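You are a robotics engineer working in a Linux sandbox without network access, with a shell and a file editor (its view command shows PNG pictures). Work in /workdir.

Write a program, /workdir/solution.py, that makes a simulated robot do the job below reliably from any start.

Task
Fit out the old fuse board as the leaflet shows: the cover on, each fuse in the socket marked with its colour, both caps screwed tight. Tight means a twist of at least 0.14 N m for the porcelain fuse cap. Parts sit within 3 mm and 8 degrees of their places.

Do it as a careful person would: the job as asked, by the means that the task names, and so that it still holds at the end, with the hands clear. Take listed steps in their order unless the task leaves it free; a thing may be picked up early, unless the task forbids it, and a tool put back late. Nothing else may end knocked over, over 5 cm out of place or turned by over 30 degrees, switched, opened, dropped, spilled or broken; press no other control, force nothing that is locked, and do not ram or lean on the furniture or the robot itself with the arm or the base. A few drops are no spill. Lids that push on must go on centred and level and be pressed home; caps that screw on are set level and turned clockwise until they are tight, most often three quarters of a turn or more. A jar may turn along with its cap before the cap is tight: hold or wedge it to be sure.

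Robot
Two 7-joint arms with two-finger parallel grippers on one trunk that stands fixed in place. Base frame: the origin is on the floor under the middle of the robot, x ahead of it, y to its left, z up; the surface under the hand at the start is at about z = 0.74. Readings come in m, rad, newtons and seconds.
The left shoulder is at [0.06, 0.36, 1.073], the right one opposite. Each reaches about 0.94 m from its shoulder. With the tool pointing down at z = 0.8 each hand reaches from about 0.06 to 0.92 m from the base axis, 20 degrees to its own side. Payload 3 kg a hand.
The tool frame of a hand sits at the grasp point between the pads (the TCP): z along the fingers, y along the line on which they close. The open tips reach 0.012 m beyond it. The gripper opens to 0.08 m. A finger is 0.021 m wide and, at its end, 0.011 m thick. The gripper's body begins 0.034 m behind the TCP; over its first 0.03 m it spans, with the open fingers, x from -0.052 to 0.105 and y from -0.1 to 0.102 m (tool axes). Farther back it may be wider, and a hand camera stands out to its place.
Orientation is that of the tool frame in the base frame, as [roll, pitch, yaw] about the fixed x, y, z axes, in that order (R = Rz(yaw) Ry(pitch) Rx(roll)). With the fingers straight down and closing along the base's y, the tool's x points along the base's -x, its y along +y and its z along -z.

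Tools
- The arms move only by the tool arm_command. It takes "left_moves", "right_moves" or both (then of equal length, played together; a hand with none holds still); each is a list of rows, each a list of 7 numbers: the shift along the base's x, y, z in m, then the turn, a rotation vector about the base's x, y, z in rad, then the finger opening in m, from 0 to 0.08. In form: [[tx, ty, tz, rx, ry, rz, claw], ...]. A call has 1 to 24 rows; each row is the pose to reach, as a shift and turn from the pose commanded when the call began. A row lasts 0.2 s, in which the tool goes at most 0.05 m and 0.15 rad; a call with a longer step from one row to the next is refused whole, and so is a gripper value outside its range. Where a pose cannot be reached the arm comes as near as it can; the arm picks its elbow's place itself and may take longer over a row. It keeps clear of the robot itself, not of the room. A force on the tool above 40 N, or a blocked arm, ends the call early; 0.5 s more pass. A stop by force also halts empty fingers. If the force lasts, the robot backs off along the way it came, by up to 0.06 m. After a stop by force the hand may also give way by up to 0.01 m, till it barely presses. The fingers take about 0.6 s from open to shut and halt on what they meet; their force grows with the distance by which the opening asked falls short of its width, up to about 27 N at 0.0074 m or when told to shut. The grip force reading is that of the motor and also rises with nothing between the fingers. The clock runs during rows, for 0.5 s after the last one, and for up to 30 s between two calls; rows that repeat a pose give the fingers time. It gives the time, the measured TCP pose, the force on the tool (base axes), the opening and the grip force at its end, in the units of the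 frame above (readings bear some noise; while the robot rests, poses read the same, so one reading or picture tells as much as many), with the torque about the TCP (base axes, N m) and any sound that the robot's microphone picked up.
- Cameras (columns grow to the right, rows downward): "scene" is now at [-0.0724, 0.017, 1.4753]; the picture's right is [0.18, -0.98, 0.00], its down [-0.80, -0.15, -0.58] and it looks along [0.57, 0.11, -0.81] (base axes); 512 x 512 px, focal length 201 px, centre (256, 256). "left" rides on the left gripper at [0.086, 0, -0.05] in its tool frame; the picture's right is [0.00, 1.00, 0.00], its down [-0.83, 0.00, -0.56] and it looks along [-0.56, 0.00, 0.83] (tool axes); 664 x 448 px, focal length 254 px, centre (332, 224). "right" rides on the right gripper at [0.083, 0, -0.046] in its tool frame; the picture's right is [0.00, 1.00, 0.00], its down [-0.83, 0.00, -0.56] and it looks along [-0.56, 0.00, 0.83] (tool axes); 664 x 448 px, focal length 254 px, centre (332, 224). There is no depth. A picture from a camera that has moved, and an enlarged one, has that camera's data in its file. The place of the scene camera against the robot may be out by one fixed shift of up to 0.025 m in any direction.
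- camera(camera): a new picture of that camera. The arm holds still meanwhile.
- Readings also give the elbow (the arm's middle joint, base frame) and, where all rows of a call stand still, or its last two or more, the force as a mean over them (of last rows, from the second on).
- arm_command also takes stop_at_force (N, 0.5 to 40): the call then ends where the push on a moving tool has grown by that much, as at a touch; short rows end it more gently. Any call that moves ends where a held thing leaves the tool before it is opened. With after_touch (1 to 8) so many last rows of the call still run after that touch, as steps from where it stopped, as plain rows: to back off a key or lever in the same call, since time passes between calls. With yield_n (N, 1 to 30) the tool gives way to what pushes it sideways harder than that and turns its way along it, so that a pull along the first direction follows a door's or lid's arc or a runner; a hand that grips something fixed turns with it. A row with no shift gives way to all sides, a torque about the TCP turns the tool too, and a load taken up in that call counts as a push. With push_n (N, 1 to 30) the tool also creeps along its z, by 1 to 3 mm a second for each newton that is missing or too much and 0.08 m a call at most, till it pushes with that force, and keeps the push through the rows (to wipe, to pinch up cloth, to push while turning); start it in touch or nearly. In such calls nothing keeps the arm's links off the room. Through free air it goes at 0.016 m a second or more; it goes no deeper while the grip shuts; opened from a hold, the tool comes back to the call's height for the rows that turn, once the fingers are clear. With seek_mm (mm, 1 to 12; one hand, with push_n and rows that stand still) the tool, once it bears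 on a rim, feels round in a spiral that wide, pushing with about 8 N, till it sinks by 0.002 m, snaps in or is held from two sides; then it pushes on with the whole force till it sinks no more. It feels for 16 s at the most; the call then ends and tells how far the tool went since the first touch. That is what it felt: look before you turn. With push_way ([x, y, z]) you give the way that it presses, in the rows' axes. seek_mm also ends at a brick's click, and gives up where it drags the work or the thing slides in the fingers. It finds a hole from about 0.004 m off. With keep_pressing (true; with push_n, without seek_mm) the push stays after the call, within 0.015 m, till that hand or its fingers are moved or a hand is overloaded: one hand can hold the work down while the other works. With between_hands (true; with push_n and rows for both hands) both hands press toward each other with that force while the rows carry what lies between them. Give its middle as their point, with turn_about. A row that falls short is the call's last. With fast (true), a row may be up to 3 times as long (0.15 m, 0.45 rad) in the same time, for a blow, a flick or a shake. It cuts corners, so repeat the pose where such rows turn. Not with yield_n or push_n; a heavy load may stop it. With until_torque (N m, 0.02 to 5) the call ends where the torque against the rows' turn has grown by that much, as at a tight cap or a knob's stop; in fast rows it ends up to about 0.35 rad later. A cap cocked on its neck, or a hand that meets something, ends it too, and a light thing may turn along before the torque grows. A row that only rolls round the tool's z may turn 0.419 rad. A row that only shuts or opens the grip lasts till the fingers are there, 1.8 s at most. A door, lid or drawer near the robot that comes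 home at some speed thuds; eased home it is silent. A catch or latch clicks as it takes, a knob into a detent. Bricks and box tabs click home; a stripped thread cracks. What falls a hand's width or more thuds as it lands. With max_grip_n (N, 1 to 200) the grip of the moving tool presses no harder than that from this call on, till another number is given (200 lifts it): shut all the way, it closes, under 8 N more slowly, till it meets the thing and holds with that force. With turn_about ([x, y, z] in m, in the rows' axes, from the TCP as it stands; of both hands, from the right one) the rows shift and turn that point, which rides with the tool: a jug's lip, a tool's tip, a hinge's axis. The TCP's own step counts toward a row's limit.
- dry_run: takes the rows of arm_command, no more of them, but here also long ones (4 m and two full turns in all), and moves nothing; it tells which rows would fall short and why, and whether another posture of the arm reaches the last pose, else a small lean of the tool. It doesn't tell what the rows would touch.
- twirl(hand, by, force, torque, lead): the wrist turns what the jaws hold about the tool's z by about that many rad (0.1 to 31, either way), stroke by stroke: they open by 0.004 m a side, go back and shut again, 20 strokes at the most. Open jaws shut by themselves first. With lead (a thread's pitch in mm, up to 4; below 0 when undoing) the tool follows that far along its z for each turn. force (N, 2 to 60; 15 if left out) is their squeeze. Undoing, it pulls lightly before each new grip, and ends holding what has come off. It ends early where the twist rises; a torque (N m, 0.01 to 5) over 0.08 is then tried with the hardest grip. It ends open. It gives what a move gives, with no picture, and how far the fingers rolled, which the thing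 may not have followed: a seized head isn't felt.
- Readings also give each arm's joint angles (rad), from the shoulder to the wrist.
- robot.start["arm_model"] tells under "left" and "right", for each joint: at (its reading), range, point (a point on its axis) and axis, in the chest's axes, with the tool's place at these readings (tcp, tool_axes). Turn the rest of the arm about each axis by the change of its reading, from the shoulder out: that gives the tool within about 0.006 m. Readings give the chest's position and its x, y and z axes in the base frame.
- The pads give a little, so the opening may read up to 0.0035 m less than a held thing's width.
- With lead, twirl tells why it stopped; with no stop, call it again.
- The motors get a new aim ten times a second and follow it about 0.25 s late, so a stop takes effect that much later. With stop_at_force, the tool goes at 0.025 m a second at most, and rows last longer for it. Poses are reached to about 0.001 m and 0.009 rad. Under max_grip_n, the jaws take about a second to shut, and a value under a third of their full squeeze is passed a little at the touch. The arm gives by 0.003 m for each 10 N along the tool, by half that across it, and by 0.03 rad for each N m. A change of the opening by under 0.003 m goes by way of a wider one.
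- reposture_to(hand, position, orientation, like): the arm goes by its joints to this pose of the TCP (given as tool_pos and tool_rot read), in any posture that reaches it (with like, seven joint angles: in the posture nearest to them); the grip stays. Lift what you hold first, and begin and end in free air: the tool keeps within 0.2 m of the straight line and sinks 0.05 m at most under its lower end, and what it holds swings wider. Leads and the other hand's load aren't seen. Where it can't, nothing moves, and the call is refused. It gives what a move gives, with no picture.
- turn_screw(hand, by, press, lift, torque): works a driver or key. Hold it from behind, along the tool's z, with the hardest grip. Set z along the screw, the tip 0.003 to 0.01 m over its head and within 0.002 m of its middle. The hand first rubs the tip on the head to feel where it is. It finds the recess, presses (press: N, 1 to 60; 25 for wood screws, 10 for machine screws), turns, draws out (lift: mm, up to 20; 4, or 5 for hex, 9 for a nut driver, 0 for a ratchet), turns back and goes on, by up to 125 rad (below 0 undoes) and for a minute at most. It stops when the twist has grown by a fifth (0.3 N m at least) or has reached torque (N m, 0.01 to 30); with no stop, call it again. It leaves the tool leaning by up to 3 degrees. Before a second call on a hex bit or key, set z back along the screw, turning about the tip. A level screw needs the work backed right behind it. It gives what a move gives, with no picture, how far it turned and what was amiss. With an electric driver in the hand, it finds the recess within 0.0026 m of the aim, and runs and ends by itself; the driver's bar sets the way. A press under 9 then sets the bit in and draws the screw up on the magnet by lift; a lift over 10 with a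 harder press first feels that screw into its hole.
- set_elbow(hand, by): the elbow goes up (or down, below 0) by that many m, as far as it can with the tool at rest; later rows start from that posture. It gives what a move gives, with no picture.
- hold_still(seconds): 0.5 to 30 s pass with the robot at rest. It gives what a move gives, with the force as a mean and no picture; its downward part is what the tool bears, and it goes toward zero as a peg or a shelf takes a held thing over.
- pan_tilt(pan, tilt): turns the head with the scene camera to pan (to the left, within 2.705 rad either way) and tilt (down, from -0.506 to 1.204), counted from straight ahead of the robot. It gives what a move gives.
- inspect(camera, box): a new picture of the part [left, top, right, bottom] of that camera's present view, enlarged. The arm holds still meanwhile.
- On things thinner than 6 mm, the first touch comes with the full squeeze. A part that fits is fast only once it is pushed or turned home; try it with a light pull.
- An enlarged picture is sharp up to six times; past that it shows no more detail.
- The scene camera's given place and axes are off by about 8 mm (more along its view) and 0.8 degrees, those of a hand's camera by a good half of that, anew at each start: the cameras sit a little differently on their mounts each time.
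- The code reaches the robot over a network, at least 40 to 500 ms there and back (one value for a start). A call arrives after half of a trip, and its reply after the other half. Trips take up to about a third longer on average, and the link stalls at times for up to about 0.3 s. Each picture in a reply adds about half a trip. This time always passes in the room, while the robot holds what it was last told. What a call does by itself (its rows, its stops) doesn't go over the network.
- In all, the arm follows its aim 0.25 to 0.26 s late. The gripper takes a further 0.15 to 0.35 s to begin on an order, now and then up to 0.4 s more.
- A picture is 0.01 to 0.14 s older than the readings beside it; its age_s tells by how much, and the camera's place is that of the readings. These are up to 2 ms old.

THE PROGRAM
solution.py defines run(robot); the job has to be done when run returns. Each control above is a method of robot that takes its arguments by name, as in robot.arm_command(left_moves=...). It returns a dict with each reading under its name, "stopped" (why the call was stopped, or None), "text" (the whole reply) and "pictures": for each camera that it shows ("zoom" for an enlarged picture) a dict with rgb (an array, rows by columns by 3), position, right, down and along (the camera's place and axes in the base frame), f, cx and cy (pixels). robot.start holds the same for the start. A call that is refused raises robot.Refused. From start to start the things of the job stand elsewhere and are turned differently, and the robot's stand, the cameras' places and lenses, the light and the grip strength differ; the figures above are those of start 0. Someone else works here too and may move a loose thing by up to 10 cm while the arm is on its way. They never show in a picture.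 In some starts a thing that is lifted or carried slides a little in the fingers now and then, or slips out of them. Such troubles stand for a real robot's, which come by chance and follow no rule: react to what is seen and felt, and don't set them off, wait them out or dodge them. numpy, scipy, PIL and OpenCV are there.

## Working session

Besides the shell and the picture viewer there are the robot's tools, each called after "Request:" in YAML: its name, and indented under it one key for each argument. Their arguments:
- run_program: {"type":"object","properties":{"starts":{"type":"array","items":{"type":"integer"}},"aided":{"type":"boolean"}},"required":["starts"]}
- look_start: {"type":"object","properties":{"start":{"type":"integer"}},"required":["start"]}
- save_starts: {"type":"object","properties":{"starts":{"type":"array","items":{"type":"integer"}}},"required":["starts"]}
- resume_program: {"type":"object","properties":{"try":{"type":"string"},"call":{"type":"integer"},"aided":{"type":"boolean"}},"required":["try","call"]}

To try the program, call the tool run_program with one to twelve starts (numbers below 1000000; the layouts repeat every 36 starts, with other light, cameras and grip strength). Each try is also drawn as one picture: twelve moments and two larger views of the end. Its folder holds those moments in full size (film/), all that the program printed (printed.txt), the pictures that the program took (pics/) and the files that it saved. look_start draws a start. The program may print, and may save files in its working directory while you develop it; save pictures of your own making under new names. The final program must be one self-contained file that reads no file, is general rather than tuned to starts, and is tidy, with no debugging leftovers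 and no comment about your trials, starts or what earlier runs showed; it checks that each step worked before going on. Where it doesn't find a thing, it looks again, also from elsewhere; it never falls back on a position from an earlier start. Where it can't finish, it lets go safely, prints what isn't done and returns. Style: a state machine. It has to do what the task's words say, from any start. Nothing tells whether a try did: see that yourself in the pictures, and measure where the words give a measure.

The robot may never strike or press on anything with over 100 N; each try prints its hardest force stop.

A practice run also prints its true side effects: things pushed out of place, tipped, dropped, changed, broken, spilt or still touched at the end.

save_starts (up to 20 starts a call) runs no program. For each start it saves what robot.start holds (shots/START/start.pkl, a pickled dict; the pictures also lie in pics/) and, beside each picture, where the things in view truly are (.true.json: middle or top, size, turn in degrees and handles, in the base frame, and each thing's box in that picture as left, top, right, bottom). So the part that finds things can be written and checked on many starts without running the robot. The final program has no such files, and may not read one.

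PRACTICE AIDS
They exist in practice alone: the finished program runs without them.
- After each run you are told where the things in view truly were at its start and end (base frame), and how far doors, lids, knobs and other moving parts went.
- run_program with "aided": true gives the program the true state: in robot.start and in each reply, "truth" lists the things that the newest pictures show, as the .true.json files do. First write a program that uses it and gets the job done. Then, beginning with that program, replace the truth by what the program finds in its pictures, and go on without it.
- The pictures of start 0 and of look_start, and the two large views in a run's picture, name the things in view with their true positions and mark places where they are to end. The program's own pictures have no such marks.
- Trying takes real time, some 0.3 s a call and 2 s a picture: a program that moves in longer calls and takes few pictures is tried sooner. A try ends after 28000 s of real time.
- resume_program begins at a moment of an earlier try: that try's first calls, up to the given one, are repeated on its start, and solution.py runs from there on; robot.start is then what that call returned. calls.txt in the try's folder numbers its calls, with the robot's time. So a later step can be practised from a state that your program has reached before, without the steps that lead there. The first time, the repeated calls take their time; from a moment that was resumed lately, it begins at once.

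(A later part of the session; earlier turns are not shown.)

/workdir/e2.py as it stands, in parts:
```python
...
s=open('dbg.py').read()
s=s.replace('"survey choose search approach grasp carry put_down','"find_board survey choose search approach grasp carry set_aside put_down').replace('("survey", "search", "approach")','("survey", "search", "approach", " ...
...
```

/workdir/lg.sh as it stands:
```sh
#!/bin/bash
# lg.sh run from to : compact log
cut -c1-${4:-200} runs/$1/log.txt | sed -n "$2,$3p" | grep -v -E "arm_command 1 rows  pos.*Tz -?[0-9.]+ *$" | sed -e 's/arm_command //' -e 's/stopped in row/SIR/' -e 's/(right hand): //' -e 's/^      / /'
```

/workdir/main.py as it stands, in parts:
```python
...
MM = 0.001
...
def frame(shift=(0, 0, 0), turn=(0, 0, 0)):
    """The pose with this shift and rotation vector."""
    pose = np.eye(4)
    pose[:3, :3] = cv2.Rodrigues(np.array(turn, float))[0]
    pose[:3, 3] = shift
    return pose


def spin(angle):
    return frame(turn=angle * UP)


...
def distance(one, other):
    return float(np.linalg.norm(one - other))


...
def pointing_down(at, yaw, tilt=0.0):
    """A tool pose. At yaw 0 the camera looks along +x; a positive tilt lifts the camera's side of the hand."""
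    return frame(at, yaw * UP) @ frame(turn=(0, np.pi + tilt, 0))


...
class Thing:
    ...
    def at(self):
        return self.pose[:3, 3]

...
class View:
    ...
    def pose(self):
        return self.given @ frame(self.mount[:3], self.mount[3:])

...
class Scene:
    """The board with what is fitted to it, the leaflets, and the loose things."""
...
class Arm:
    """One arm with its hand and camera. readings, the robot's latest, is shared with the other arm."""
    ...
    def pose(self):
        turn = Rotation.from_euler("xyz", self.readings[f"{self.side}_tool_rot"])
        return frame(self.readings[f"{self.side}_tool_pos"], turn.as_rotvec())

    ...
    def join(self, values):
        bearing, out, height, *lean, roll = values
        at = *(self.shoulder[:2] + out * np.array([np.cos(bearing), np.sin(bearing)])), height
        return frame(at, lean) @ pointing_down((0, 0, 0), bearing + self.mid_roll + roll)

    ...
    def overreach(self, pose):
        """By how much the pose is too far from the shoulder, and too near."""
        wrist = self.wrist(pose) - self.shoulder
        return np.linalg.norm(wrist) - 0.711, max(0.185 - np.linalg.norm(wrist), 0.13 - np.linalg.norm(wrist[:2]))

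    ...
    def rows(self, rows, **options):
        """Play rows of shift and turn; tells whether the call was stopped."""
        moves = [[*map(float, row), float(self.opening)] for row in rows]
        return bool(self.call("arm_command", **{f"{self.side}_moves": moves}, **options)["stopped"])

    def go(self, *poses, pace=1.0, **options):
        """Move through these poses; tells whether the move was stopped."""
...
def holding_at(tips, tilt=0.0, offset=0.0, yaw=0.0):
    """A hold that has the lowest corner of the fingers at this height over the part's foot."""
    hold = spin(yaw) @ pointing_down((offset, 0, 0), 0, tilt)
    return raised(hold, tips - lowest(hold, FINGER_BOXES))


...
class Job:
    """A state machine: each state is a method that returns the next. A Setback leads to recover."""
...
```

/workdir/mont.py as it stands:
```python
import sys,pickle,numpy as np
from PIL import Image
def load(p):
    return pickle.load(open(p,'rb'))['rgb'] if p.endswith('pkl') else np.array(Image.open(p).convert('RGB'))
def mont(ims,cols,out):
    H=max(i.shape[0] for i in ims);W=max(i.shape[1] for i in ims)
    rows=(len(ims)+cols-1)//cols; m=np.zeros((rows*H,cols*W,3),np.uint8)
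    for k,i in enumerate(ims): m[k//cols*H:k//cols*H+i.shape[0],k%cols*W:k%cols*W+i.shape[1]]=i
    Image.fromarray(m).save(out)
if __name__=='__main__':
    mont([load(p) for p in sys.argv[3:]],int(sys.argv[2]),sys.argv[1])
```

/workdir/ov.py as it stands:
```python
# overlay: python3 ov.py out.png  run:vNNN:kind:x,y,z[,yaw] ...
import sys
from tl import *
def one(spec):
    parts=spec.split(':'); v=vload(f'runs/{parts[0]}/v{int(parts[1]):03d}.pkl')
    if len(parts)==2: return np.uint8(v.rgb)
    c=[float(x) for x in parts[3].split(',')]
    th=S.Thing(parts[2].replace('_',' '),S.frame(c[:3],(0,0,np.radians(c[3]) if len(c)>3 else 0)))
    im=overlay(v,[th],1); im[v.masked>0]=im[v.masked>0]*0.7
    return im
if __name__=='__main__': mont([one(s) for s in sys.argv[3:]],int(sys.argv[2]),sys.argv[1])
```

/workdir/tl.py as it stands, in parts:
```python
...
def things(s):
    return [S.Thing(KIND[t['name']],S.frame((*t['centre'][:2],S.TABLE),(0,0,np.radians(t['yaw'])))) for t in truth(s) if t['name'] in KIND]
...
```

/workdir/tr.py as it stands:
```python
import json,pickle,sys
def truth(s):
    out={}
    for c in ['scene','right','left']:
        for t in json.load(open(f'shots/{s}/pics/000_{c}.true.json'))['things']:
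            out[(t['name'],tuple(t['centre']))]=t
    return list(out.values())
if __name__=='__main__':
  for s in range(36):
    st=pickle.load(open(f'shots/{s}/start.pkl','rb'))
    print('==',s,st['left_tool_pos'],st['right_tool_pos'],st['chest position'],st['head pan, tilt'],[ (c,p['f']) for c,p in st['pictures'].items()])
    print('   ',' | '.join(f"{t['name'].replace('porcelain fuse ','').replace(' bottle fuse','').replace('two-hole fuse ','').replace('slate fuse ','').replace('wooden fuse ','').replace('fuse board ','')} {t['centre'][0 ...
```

```bash
cd /workdir && n=$(grep -n "did not go in" runs/020_start2/log.txt | head -1 | cut -d: -f1); ./lg.sh 020_start2 $((n-46)) $((n-29)) 170; ./lg.sh 020_start2 $((n+23)) $((n+45)) 200 | grep -v measure_hold; echo; grep -n -E "short|!!" runs/020_start10/log.txt | cut -c1-300 | head -8; echo;  grep -n -E "short|!!" runs/020_start0/log.txt | cut -c1-330 | head -5; grep -E "plan:" runs/020_start0/log.txt; python3 ov.py pics/a.png 3 020_start2:30 020_start2:32 020_start2:35
```

```text
 fit[approach] cap score 0.86 at [0.4466, -0.2734, 0.74] moved [-0.  0.  0.] tilt 0.0
   loose: [('stand', [0.33, -0.205], 0.96), ('cap', [0.447, -0.273], 0.86), ('stand', [0.329, -0.227], 0.48)]
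226.4 GRASP [('cap', 'red')]
 230.9 2 rows {'stop_at_force': 4} pos [0.446, -0.2739, 0.7621] gap 0.0480 F [-0.3, -0.8, 0.8] Tz 0.01  
    v030 zoom
 fit[grasp] cap score 0.63 at [0.446, -0.2734, 0.74] moved [-0.6  0.   0. ] tilt 0.0
 234.3 2 rows  pos [0.4465, -0.2741, 0.8214] gap 0.0322 F [0.5, 0.0, -0.3] Tz -0.01  
234.3 CARRY [('cap', 'red')]
 236.9 7 rows  pos [0.3704, -0.4673, 0.8604] gap 0.0322 F [0.2, -0.5, 0.6] Tz 0.01  
    v031 whole
 fit[follow_board] board score 0.86 at [0.3433, -0.4465, 0.74] moved [ 0.1 -0.2  0. ] tilt 0.0
    v032 zoom
 fit[measure_hold] cap score 0.00 at [0.3707, -0.4671, 0.8383] moved [0. 0. 0.] tilt 0.1
 fit[measure_hold] cap score 0.00 at [0.3707, -0.4671, 0.8343] moved [0. 0. 0.] tilt 0.1
 fit[measure_hold] cap score 0.09 at [0.3703, -0.4675, 0.8315] moved [-0.3 -0.3  1.2] tilt 0.1
 fit[measure_hold] cap score 0.33 at [0.3717, -0.4682, 0.8219] moved [ 1.1 -1.  -4.4] tilt 2.0
260.7 INSERT [('cap', 'red')]
 262.2 1 rows {'stop_at_force': 4} pos [0.3677, -0.465, 0.8622] gap 0.0322 F [0.6, 0.2, -0.4] Tz 0.01  
 264.2 1 rows {'stop_at_force': 4} pos [0.3676, -0.4663, 0.8457] gap 0.0322 F [-0.1, 0.5, -0.3] Tz -0.02  
 267.2 5 rows {'stop_at_force': 4} pos [0.3685, -0.4662, 0.8415] gap 0.0322 F [0.4, -1.9, -2.3] Tz -0.02 SIR 4 the force on the tool changed by as much as was
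 269.7 4 rows  pos [0.3629, -0.4671, 0.901] gap 0.0483 F [0.5, 0.2, -0.5] Tz -0.02  
269.7 CHECK [('cap', 'red')]
    v036 whole
 fit[follow_board] board score 0.79 at [0.3428, -0.4449, 0.74] moved [ 0.1 -0.5  0. ] tilt 0.0
 fit[seen_in_place] cap score 0.98 at [0.3709, -0.4652, 0.801] moved [-0.2  0.   8.5] tilt 0.0
 fit[seen_in_place] cap score 0.98 at [0.3709, -0.4653, 0.8011] moved [-0.2  0.   4.6] tilt 0.0
 fit[seen_in_place] cap score 0.98 at [0.3708, -0.4653, 0.8011] moved [-0.3  0.   0.6] tilt 0.0
 fit[seen_in_place] cap score 0.90 at [0.3707, -0.4653, 0.8012] moved [-0.4 -0.  -3.3] tilt 0.0
270.7 TIGHTEN [('cap', 'red')]
 275.7 18 rows  pos [0.3713, -0.4654, 0.8854] gap 0.0442 F [0.0, -1.1, -0.2] Tz 0.02  
 278.7 2 rows {'stop_at_force': 4} pos [0.3709, -0.4647, 0.8272] gap 0.0442 F [0.2, -0.3, 0.2] Tz 0.05  

31:  !! Setback('this is no cover')
150:      129.7 arm_command 2 rows {'stop_at_force': 4} pos [0.2541, -0.3443, 0.8057] gap 0.0353 F [-0.3, -0.6, 0.5] Tz 0.02  right hand out of reach, approached as far as the arm can: row 1 (row 1: the arm would meet the robot's body; short by 0.007 m and 0.0 rad)
153:  !! Setback('the arm fell short of its pose')
190:      147.7 arm_command 2 rows {'stop_at_force': 4} pos [0.256, -0.344, 0.8079] gap 0.0360 F [-0.3, -0.2, 0.2] Tz -0.01  right hand out of reach, approached as far as the arm can: row 1 (row 1: the arm would meet the robot's body; short by 0.01 m and 0.0 rad)
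193:  !! Setback('the arm fell short of its pose')
228:      174.8 arm_command 2 rows  pos [0.2478, -0.3436, 0.7848] gap 0.0203 F [-0.2, -0.6, -0.3] Tz -0.04  right hand out of reach, approached as far as the arm can: row 1 (row 1: the arm would meet the robot's body; short by 0.045 m and 0.0 rad)
230:      176.4 arm_command 24 rows  pos [0.2478, -0.3436, 0.7848] gap 0.0203 F [0.2, -0.1, -0.3] Tz 0.02  right hand out of reach, approached as far as the arm can: row 1 (row 1: the arm would meet the robot's body; short by 0.044 m and 0.0 rad)
231:  !! Refused('row 1 steps farther than a row can; nothing moved')

359:      324.3 arm_command 17 rows  pos [0.6016, -0.0026, 0.8851] gap 0.0443 F [-0.5, 0.1, -0.7] Tz -0.01  left hand out of reach, approached as far as the arm can: row 15 (row 15: joint 7 at its end (1 is at the shoulder); short by 0.001 m and 0.175 rad)
360:  !! Setback('the arm fell short of its pose')
363:      326.9 arm_command 4 rows  pos [0.602, -0.0043, 0.9623] gap 0.0443 F [0.5, -0.3, -0.1] Tz 0.05  left hand out of reach, approached as far as the arm can: row 2 (row 2: joint 7 at its end (1 is at the shoulder); short by 0.011 m and 0.0 rad)
377:      340.3 arm_command 17 rows  pos [0.6025, -0.0011, 0.8845] gap 0.0438 F [-1.0, -0.1, -0.3] Tz 0.00  left hand out of reach, approached as far as the arm can: row 15 (row 15: joint 7 at its end (1 is at the shoulder); short by 0.001 m and 0.192 rad)
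378:  !! Setback('the arm fell short of its pose')
   plan: cost 0.44 right pick [ 0.044  0.783  0.766  0.    -0.     0.    -0.179] gripcost 0.00 spot None
   plan: cost 0.03 right pick [ 0.314  0.667  0.781  0.    -0.     0.    -0.314] gripcost 0.00 spot None
   plan: cost 0.05 right pick [ 0.749  0.722  0.781  0.    -0.     0.    -0.487] gripcost 0.00 spot None
   plan: cost 0.01 right pick [ 0.339  0.723  0.763  0.    -0.     0.    -0.077] gripcost 0.00 spot None
   plan: cost 0.75 left pick [-0.192  0.61   0.763  0.    -0.     0.    -0.07 ] gripcost 0.00 spot None
   plan: cost 0.56 left pick [-0.191  0.608  0.766  0.078 -0.29   0.    -0.332] gripcost 0.45 spot None
```

View /workdir/pics/a.png

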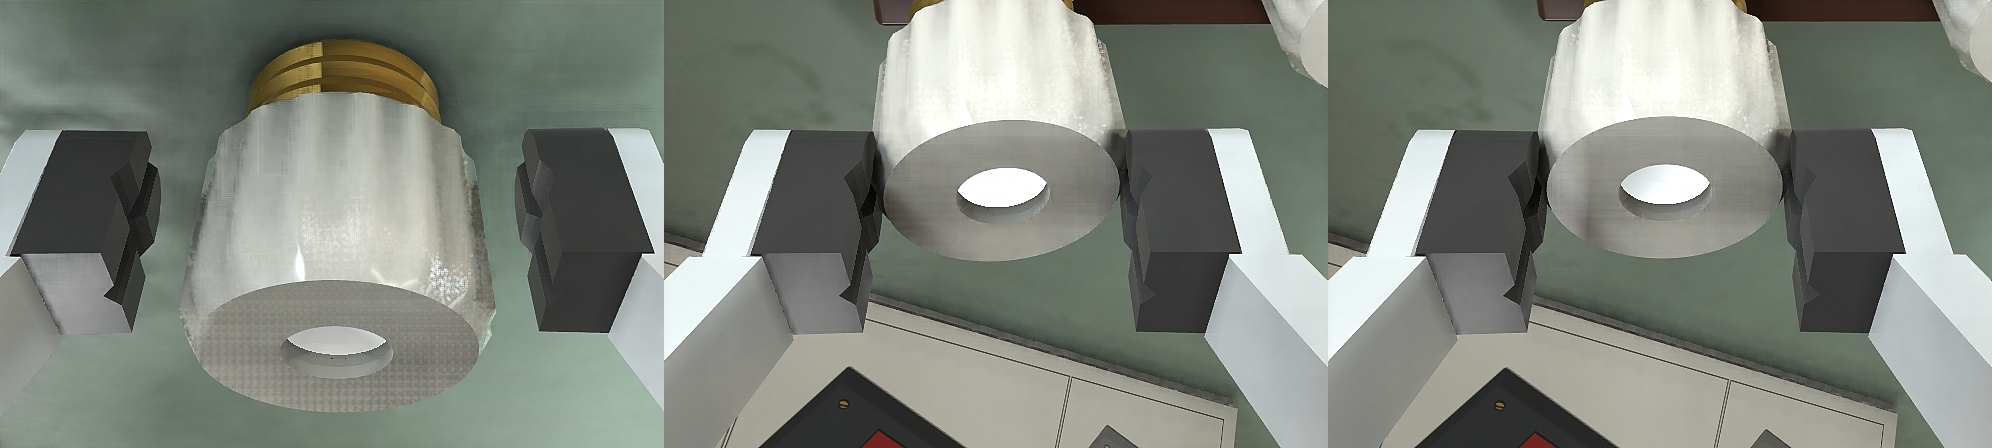

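```bash
cd /workdir && cat > sim.py <<'E'
from tl import *
class R:
    def __init__(s,n): s.start=pickle.load(open(f'shots/{n}/start.pkl','rb'))
    class Refused(Exception): pass
def job(n):
    J=S.Job(R(n)); th=things(n); B=[t for t in th if t.kind=='board'][0]
    J.scene=S.Scene(B); J.scene.loose=[t for t in th if t is not B]
    for t in J.scene.loose: t.score=1
    J.scene.leaflets=[S.Thing('leaflet',S.frame((*t['centre'][:2],S.TABLE),(0,0,np.radians(t['yaw']+90)))) for t in truth(n) if 'leaflet' in t['name']]
    J.scene.bare[:]=1
    return J
E
cat > t11.py <<'E'
from sim import *
for n in (18,20,15,5,9,19,28,27,29):
    J=job(n); a=J.arms[0]; c=[t for t in J.scene.loose if t.kind=='cover'][0]
    out=[]
    for name,yaw,shift in (('side',0,0.045),('bridge',np.pi/2,0),('end',np.pi/2,0.056)):
        r=[]
        for tilt in (0.4,0.6,0.75,0.85):
            best=min(a.overreach(c.pose@S.spin(k)@S.frame((s*shift,0,0))@S.holding_at(0.014 if name=='side' else 0.019,tilt,0,yaw))[0] for k in (0,np.pi) for s in (-1,1))
            r.append('%.0f'%(best*1000))
        out.append(name+' '+'/'.join(r))
    print(n,'%.3f'%S.distance(c.at[:2],a.shoulder[:2]),out)
E
python3 t11.py; grep -h "plan:" runs/020_start9/log.txt runs/020_start5/log.txt runs/020_start15/log.txt| head -12 | cut -c1-150;  ./lg.sh 020_start9 22 52 150; grep -h "plan:" runs/018_start10/log.txt runs/020_start10/log.txt
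```

```text
18 0.888 ['side 96/100/104/108', 'bridge 29/9/2/0', 'end 29/9/2/0']
20 0.875 ['side 36/29/26/25', 'bridge 23/5/-4/-7', 'end -2/-21/-29/-33']
15 0.885 ['side 1/-16/-24/-28', 'bridge 56/45/39/37', 'end 8/-4/-9/-12']
5 0.858 ['side -22/-39/-47/-51', 'bridge 28/16/10/8', 'end -19/-31/-37/-39']
9 0.834 ['side 40/42/45/48', 'bridge -24/-43/-50/-51', 'end -28/-47/-53/-54']
19 0.837 ['side 2/-4/-6/-6', 'bridge -15/-33/-41/-45', 'end -39/-57/-65/-68']
28 0.821 ['side -33/-44/-49/-51', 'bridge -24/-41/-49/-53', 'end -58/-75/-83/-86']
27 0.822 ['side -27/-36/-41/-42', 'bridge -25/-42/-51/-54', 'end -56/-73/-82/-85']
29 0.793 ['side -74/-88/-95/-98', 'bridge -44/-58/-65/-69', 'end -85/-100/-107/-110']
   plan: cost 1.77 right pick [ 0.114  0.834  0.774  0.004 -0.4    0.     2.252] gripcost 1.40 spot [0.7  0.09 0.74]
   plan: cost 1.02 right pick [ 0.617  0.781  0.765  0.002 -0.001  0.     0.18 ] gripcost 0.00 spot None
   plan: cost 0.08 right pick [ 0.268  0.608  0.781  0.    -0.     0.    -0.006] gripcost 0.00 spot None
   plan: cost 0.03 right pick [ 0.598  0.675  0.781  0.    -0.     0.     0.187] gripcost 0.00 spot None
   plan: cost 0.67 right pick [ 0.684  0.607  0.766 -0.283  0.283  0.    -0.684] gripcost 0.60 spot None
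   plan: cost 0.06 right pick [ 0.149  0.625  0.763  0.    -0.     0.     0.112] gripcost 0.00 spot None
   plan: cost 1.22 right pick [ 0.055  0.819  0.769  0.19  -0.232  0.    -0.153] gripcost 0.90 spot None
   plan: cost 0.65 right pick [ 0.136  0.774  0.766  0.    -0.     0.    -0.439] gripcost 0.25 spot None
   plan: cost 0.65 right pick [ 0.137  0.773  0.766  0.    -0.     0.    -0.43 ] gripcost 0.25 spot None
   plan: cost 0.10 right pick [ 0.907  0.591  0.781  0.    -0.     0.    -0.122] gripcost 0.00 spot None
   plan: cost 0.10 right pick [ 0.909  0.587  0.781  0.    -0.     0.    -0.123] gripcost 0.00 spot None
   plan: cost 0.10 right pick [ 0.909  0.587  0.781  0.    -0.     0.    -0.123] gripcost 0.00 spot None
   leaflets: [([0.949, 0.051], 32)] ('green', 'red') [ 6.097  2.604 -0.257 -3.085  0.08  -6.128]
   cpu 11.8
26.9 CHOOSE [('cover', None)]
   plan: cost 1.77 right pick [ 0.114  0.834  0.774  0.004 -0.4    0.     2.252] gripcost 1.40 spot [0.7  0.09 0.74]
26.9 APPROACH [('cover', None)]
 33.9 17 rows  pos [0.8652, -0.2668, 0.8298] gap 0.0367 F [-0.1, 1.0, -0.1] Tz 0.03  
    v008 whole
 fit[follow_board] board score 0.93 at [0.7242, -0.1175, 0.74] moved [-0.8 -0.   0. ] tilt 0.0
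 fit[approach] cover score 0.67 at [0.8876, -0.2645, 0.74] moved [-0.3  0.1  0. ] tilt 0.0
   loose: [('cap', [0.678, -0.266], 1.0), ('stand', [0.485, -0.017], 0.94), ('cap', [0.532, 0.024], 0.93), ('green fuse', [0.647, -0.199], 0.9), ('red
33.9 GRASP [('cover', None)]
 38.6 2 rows {'stop_at_force': 4} pos [0.8865, -0.2638, 0.7768] gap 0.0367 F [-0.3, 0.2, -0.1] Tz 0.01  
    v009 zoom
 fit[grasp] cover score 0.47 at [0.8878, -0.2644, 0.74] moved [0.1 0.1 0. ] tilt 0.0
 41.7 2 rows  pos [0.8897, -0.2638, 0.8332] gap 0.0217 F [0.5, 0.7, -0.9] Tz 0.00  
41.7 CARRY [('cover', None)]
 46.0 13 rows  pos [0.7008, 0.0905, 0.7929] gap 0.0217 F [-1.1, 0.1, -1.7] Tz 0.01  
46.0 PUT_DOWN [('cover', None)]
    v010 zoom
 fit[measure_hold] cover score 0.95 at [0.7008, 0.0906, 0.7576] moved [-0.3  0.  -0.8] tilt 0.2
 fit[measure_hold] cover score 0.95 at [0.7008, 0.0906, 0.7576] moved [-0.3  0.   3.2] tilt 0.2
 fit[measure_hold] cover score 0.95 at [0.7008, 0.0906, 0.7575] moved [-0.3  0.   7.1] tilt 0.2
 fit[measure_hold] cover score 0.20 at [0.6987, 0.0907, 0.7496] moved [-2.5  0.2  3.2] tilt 0.3
 47.4 1 rows {'stop_at_force': 4} pos [0.6993, 0.0916, 0.7825] gap 0.0217 F [-0.5, 0.2, -0.5] Tz -0.02  
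 49.2 6 rows {'stop_at_force': 4} pos [0.6971, 0.0919, 0.7742] gap 0.0217 F [-0.1, -0.1, 1.5] Tz 0.01  
 51.6 4 rows  pos [0.6744, 0.0911, 0.8287] gap 0.0368 F [0.9, 0.6, 0.7] Tz -0.02  
51.6 CHOOSE [('cover', None)]
   plan: cost 0.41 right pick [-0.664  0.304  0.766  0.    -0.     0.     0.953] gripcost 0.00 spot None
   plan: cost 0.09 right pick [-0.119  0.277  0.781  0.    -0.     0.     0.119] gripcost 0.00 spot None
   plan: cost 0.79 right pick [ 0.103  0.186  0.784 -0.104  0.386  0.    -0.626] gripcost 0.60 spot None
   plan: cost 0.15 right pick [-0.31   0.395  0.763  0.    -0.     0.     0.572] gripcost 0.00 spot None
   plan: cost 0.16 right pick [-0.306  0.4    0.763 -0.    -0.     0.    -1.788] gripcost 0.00 spot None
   plan: cost 0.12 right pick [ 0.248  0.371  0.763  0.    -0.     0.    -0.772] gripcost 0.00 spot None
   plan: cost 0.46 right pick [-0.663  0.303  0.766  0.    -0.     0.     0.952] gripcost 0.00 spot None
   plan: cost 0.50 right pick [-0.67   0.303  0.766  0.    -0.     0.     0.982] gripcost 0.00 spot None
   plan: cost 0.09 right pick [-0.125  0.277  0.781  0.    -0.     0.     0.125] gripcost 0.00 spot None
   plan: cost 0.89 right pick [ 0.08   0.187  0.784  0.     0.4   -0.     2.276] gripcost 0.60 spot None
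   plan: cost 0.88 right pick [ 0.085  0.187  0.784  0.     0.4   -0.     2.271] gripcost 0.60 spot None
   plan: cost 0.95 right pick [ 0.087  0.186  0.784  0.     0.4   -0.     2.269] gripcost 0.60 spot None
```

```bash
cd /workdir && cp main.py solution.py && cat >> solution.py <<'E'

def run(robot):
    np.set_printoptions(precision=1, suppress=True, linewidth=220)
    arm = Arm(robot, "right", dict(robot.start))
    arm.go(pointing_down((0.55, -0.15, 0.98), 0.8))
    def series(name, step, n, rows=1, **k):
        p0 = arm.pose[:3, 3]; out = []
        for i in range(n):
            arm.rows([np.r_[np.array(step) * MM * (j + 1) / rows, 0, 0, 0] for j in range(rows)], **k)
            out.append(((arm.pose[:3, 3] - p0) / MM - (i + 1) * np.array(step)))
        print(name, " ".join("(%.1f %.1f %.1f)" % tuple(o) for o in out))
    series("down3", (0, 0, -3), 8)
    series("down3 stop", (0, 0, -3), 8, 2, stop_at_force=4)
    series("+x.3", (0.3, 0, 0), 8)
    series("-x.3", (-0.3, 0, 0), 8)
    series("+y.3", (0, 0.3, 0), 8)
    series("-y.3", (0, -0.3, 0), 8)
    series("zero", (0, 0, 0), 3)
    series("tiny", (0, 0, -0.05), 6)
    series("down1", (0, 0, -1), 8)
E
```

```text
(no output)
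```

Request:
run_program:
  starts: [1]

```text
start 1: the program ran to its end; ended at 56 s after 66 calls; force stops 0; side effects: none; picture: runs/021_start1/film.png
truly, at the start (base frame, m): slate fuse board middle [0.635, -0.02, 0.771], turned -83.0 degrees; two-hole fuse cover middle [0.81, -0.173, 0.758], turned -44.0 degrees; red bottle fuse middle [0.511, 0.099, 0.765], turned -59.0 degrees; green bottle fuse middle [0.578, 0.141, 0.765], turned -47.0 degrees; porcelain fuse cap middle [0.431, 0.004, 0.756], turned -47.0 degrees; porcelain fuse cap middle [0.747, 0.074, 0.756], turned -39.0 degrees; blue bottle fuse middle [0.449, 0.088, 0.771], turned 135.0 degrees; wooden fuse stand middle [0.449, 0.088, 0.753], turned -45.0 degrees; fuse board leaflet middle [0.824, 0.25, 0.873], turned -32.0 degrees
truly, at the end (base frame, m): slate fuse board middle [0.635, -0.02, 0.771], turned -83.0 degrees; two-hole fuse cover middle [0.81, -0.173, 0.758], turned -44.0 degrees; red bottle fuse middle [0.511, 0.099, 0.765], turned -59.0 degrees; green bottle fuse middle [0.578, 0.141, 0.765], turned -47.0 degrees; porcelain fuse cap middle [0.431, 0.004, 0.756], turned -47.0 degrees; porcelain fuse cap middle [0.747, 0.074, 0.756], turned -39.0 degrees; blue bottle fuse middle [0.449, 0.088, 0.771], turned 135.0 degrees; wooden fuse stand middle [0.449, 0.088, 0.753], turned -45.0 degrees; fuse board leaflet middle [0.824, 0.25, 0.873], turned -32.0 degrees
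down3 (-0.1 -0.1 -0.4) (0.0 -0.2 -0.5) (-0.1 -0.2 -0.8) (0.2 -0.2 -0.0) (0.0 -0.2 -0.8) (0.3 0.0 -0.7) (0.3 0.1 0.0) (0.2 0.0 -0.6)
down3 stop (0.1 -0.2 0.2) (0.0 -0.1 -0.3) (0.3 -0.3 -0.1) (0.2 -0.3 0.2) (0.3 -0.2 0.3) (0.3 -0.1 0.6) (0.5 -0.2 0.5) (0.6 -0.4 0.2)
+x.3 (-0.3 0.0 0.1) (-0.6 0.0 0.1) (-0.9 0.0 0.1) (-0.1 0.3 -0.1) (-0.4 0.4 0.0) (-0.7 0.4 0.0) (-0.4 0.6 0.1) (-0.6 0.6 0.1)
-x.3 (0.3 0.0 0.0) (-0.0 -0.2 0.0) (0.2 -0.3 0.0) (0.5 -0.3 -0.1) (0.8 -0.3 0.0) (-0.0 -0.3 -0.1) (0.3 -0.4 -0.2) (0.6 -0.4 -0.2)
+y.3 (0.0 -0.3 0.0) (-0.4 0.4 0.2) (-0.3 0.1 0.1) (-0.3 -0.2 0.1) (-0.3 0.5 0.1) (-0.3 0.2 0.0) (-0.3 -0.1 0.0) (-0.3 -0.5 0.0)
-y.3 (0.0 0.4 0.0) (0.0 0.6 0.0) (0.0 1.0 0.0) (0.2 0.2 0.0) (0.2 0.6 0.0) (0.2 0.8 0.0) (0.2 1.2 0.0) (0.4 0.3 0.0)
zero (0.0 0.0 0.1) (-0.1 0.0 0.0) (-0.1 0.0 0.0)
tiny (0.1 0.0 0.1) (0.0 0.1 0.1) (0.1 0.0 0.2) (0.0 0.0 0.2) (0.0 0.0 0.2) (0.1 0.0 0.3)
down1 (-0.6 0.7 -0.8) (-0.5 0.7 -0.3) (-0.7 0.4 -0.3) (-0.4 0.3 -0.1) (-0.7 0.5 -0.0) (-0.4 0.4 -0.1) (-0.5 0.3 -0.3) (-0.5 0.0 -0.5)
```

```bash
cd /workdir && grep -h -B3 -A1 "fit\[approach\] cover" runs/020*/log.txt | grep -E "approach|v0|!!" | cut -c1-110 | paste -s | sed -e 's/  */ /g' -e 's/v0/\nv0/g' -e 's/fit.approach. cover//g' -e 's/moved[^t]*tilt 0.0//g'; grep -n -E "^[0-9.]+ [A-Z_]+ |!!|loose" runs/020_start17/log.txt | sed -n 3,26p | cut -c1-200 | sed -e "s/\[('cover', None)\]//"; grep -B12 "hand's way" runs/020_start8/log.txt | cut -c1-220 | grep -E "plan|loose"
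```

```text
  score 0.68 at [0.8439, -0.3246, 0.74] 	 
v008 whole	  score 0.55 at [0.2977, -0.5482, 0.74] 	 !! Setback('this is no cover')	 
v010 whole	  score 0.65 at [0.2978, -0.5482, 0.74] 	  score 0.73 at [0.9103, -0.1144, 0.74] 	 !! Setback("something is in the hand's way")	  score 0.74 at [0.9102, -0.1146, 0.74] 	 !! Setback("something is in the hand's way")	  score 0.76 at [0.9103, -0.1147, 0.74] 	 !! Setback("something is in the hand's way")	  score 0.54 at [0.6361, 0.091, 0.74] 	 !! Setback('this is no cover')	  score 0.59 at [0.6363, 0.0911, 0.74] 	 !! Setback('this is no cover')	  score 0.60 at [0.6365, 0.0911, 0.74] 	  score 0.73 at [0.5793, -0.63, 0.74] 	 
v008 whole	  score 0.74 at [0.3556, -0.6816, 0.74] 	 
v010 whole	  score 0.59 at [0.8487, -0.2429, 0.74] 	 !! Setback('this is no cover')	 
v012 whole	  score 0.64 at [0.8484, -0.2428, 0.74] 	 
v008 whole	  score 0.79 at [0.4543, -0.4581, 0.74] 	 
v008 whole	  score 0.67 at [0.8876, -0.2645, 0.74] 	  score 0.89 at [0.6979, 0.0924, 0.74] 
21:   loose: [('cap', [0.441, 0.049], 0.97), ('cover', [0.583, 0.034], 0.86), ('cap', [0.364, -0.116], 0.76), ('red fuse', [0.538, 0.18], 0.74), ('stand', [0.435, 0.287], 0.7), ('green fuse', [0.469, 
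24:25.7 CHOOSE 
26:25.7 APPROACH 
38:  !! Setback('the cover is not where it was seen')
39:29.5 RECOVER 
46:   loose: [('cap', [0.363, -0.117], 1.0), ('stand', [0.431, 0.295], 1.0), ('cover', [0.637, 0.091], 0.93), ('green fuse', [0.466, 0.101], 0.92), ('cap', [0.439, 0.05], 0.89), ('red fuse', [0.536, 0
47:36.0 CHOOSE 
50:36.0 APPROACH 
63:  !! Setback('this is no cover')
64:44.5 RECOVER 
71:   loose: [('cap', [0.363, -0.117], 1.0), ('cap', [0.438, 0.05], 1.0), ('stand', [0.43, 0.295], 0.97), ('red fuse', [0.535, 0.179], 0.94), ('cover', [0.637, 0.092], 0.86), ('green fuse', [0.466, 0.
72:51.8 CHOOSE 
75:51.8 APPROACH 
88:  !! Setback('this is no cover')
89:59.5 RECOVER 
96:   loose: [('cap', [0.363, -0.117], 1.0), ('cap', [0.439, 0.05], 1.0), ('stand', [0.43, 0.296], 0.99), ('green fuse', [0.466, 0.102], 0.88), ('cover', [0.637, 0.092], 0.87), ('red fuse', [0.535, 0.
97:67.2 CHOOSE 
100:67.2 APPROACH 
113:   loose: [('cap', [0.363, -0.117], 1.0), ('cap', [0.439, 0.05], 1.0), ('stand', [0.43, 0.296], 0.99), ('green fuse', [0.466, 0.102], 0.88), ('red fuse', [0.535, 0.18], 0.85), ('cover', [0.637, 0.
114:75.7 GRASP 
124:85.7 CARRY 
127:94.0 PUT_DOWN 
137:100.2 CHOOSE 
139:100.2 APPROACH 
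   plan: cost 0.90 right pick [ 0.774  0.538  0.781  0.    -0.     0.    -0.25 ] gripcost 0.00 spot None
```

```bash
cd /workdir && grep -E "plan:|^ +v0" runs/020_start17/log.txt | sed -n 9,24p | cut -c1-140; grep -B14 "hand's way" runs/020_start8/log.txt | cut -c1-250 | grep -v follow_board; grep -A1 "hand's way" runs/020_start8/log.txt | head -1;  grep "plan:" runs/020_start8/log.txt; python3 ov.py pics/a.png 3 020_start10:8:cover:0.2977,-0.5482,0.74,-117 020_start17:10:cover:0.6361,0.091,0.74,85 020_start5:10:cover:0.8487,-0.2429,0.74,40
```

```text
   plan: cost 0.37 right pick [ 0.647  0.654  0.766  0.    -0.     0.     0.011] gripcost 0.00 spot None
    v008 whole
    v009 whole
   plan: cost 1.15 right pick [ 0.663  0.732  0.771 -0.    -0.     0.    -1.467] gripcost 1.00 spot [ 0.55 -0.54  0.74]
    v010 whole
    v011 whole
   plan: cost 1.14 right pick [ 0.665  0.732  0.771 -0.    -0.     0.    -1.463] gripcost 1.00 spot [ 0.58 -0.63  0.74]
    v012 whole
    v013 whole
   plan: cost 1.14 right pick [ 0.664  0.733  0.771 -0.    -0.     0.    -1.463] gripcost 1.00 spot [ 0.58 -0.63  0.74]
    v014 whole
    v015 zoom
    v016 zoom
   plan: cost 1.06 right pick [-0.478  0.586  0.765  0.001  0.002 -0.     1.25 ] gripcost 0.00 spot None
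    v017 whole
    v018 zoom
      fit[seen_in_place] green fuse score 1.00 at [0.4387, -0.2011, 0.7683] moved [ 0.2 -0.1 -0.7] tilt 0.0
      fit[seen_in_place] green fuse score 1.00 at [0.4387, -0.2012, 0.7685] moved [ 0.1 -0.2 -4.5] tilt 0.0
      fit[seen_in_place] green fuse score 0.10 at [0.4386, -0.2011, 0.7754] moved [ 0.  -0.1 -1.6] tilt 0.0
      fit[seen_in_place] green fuse score 0.15 at [0.4386, -0.2009, 0.7855] moved [0.  0.1 4.5] tilt 0.0
103.1 NEXT_STEP [('green fuse', 'green')]
103.1 CHOOSE [('red fuse', 'red')]
   plan: cost 0.90 right pick [ 0.774  0.538  0.781  0.    -0.     0.    -0.25 ] gripcost 0.00 spot None
   cpu 3.2
103.1 APPROACH [('red fuse', 'red')]
      109.3 arm_command 6 rows  pos [0.4443, 0.0157, 0.8392] gap 0.0353 F [0.7, 0.9, 0.3] Tz 0.00  
    v018 whole
      fit[approach] red fuse score 0.84 at [0.4441, 0.0154, 0.74] moved [-0.  -0.1  0. ] tilt 0.0
  !! Setback("something is in the hand's way")
  !! Setback("something is in the hand's way")
   plan: cost 0.39 right pick [-0.246  0.405  0.766  0.     0.    -0.     1.188] gripcost 0.00 spot None
   plan: cost 0.36 right pick [ 0.813  0.399  0.781  0.    -0.     0.    -1.337] gripcost 0.00 spot None
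   plan: cost 0.90 right pick [ 0.774  0.538  0.781  0.    -0.     0.    -0.25 ] gripcost 0.00 spot None
   plan: cost 1.19 right pick [ 0.775  0.537  0.783 -0.193  0.052  0.    -0.251] gripcost 0.30 spot None
   plan: cost 0.05 right pick [ 0.076  0.449  0.763  0.    -0.     0.     0.447] gripcost 0.00 spot None
   plan: cost 0.05 right pick [ 0.815  0.673  0.763  0.    -0.     0.    -0.029] gripcost 0.00 spot None
```

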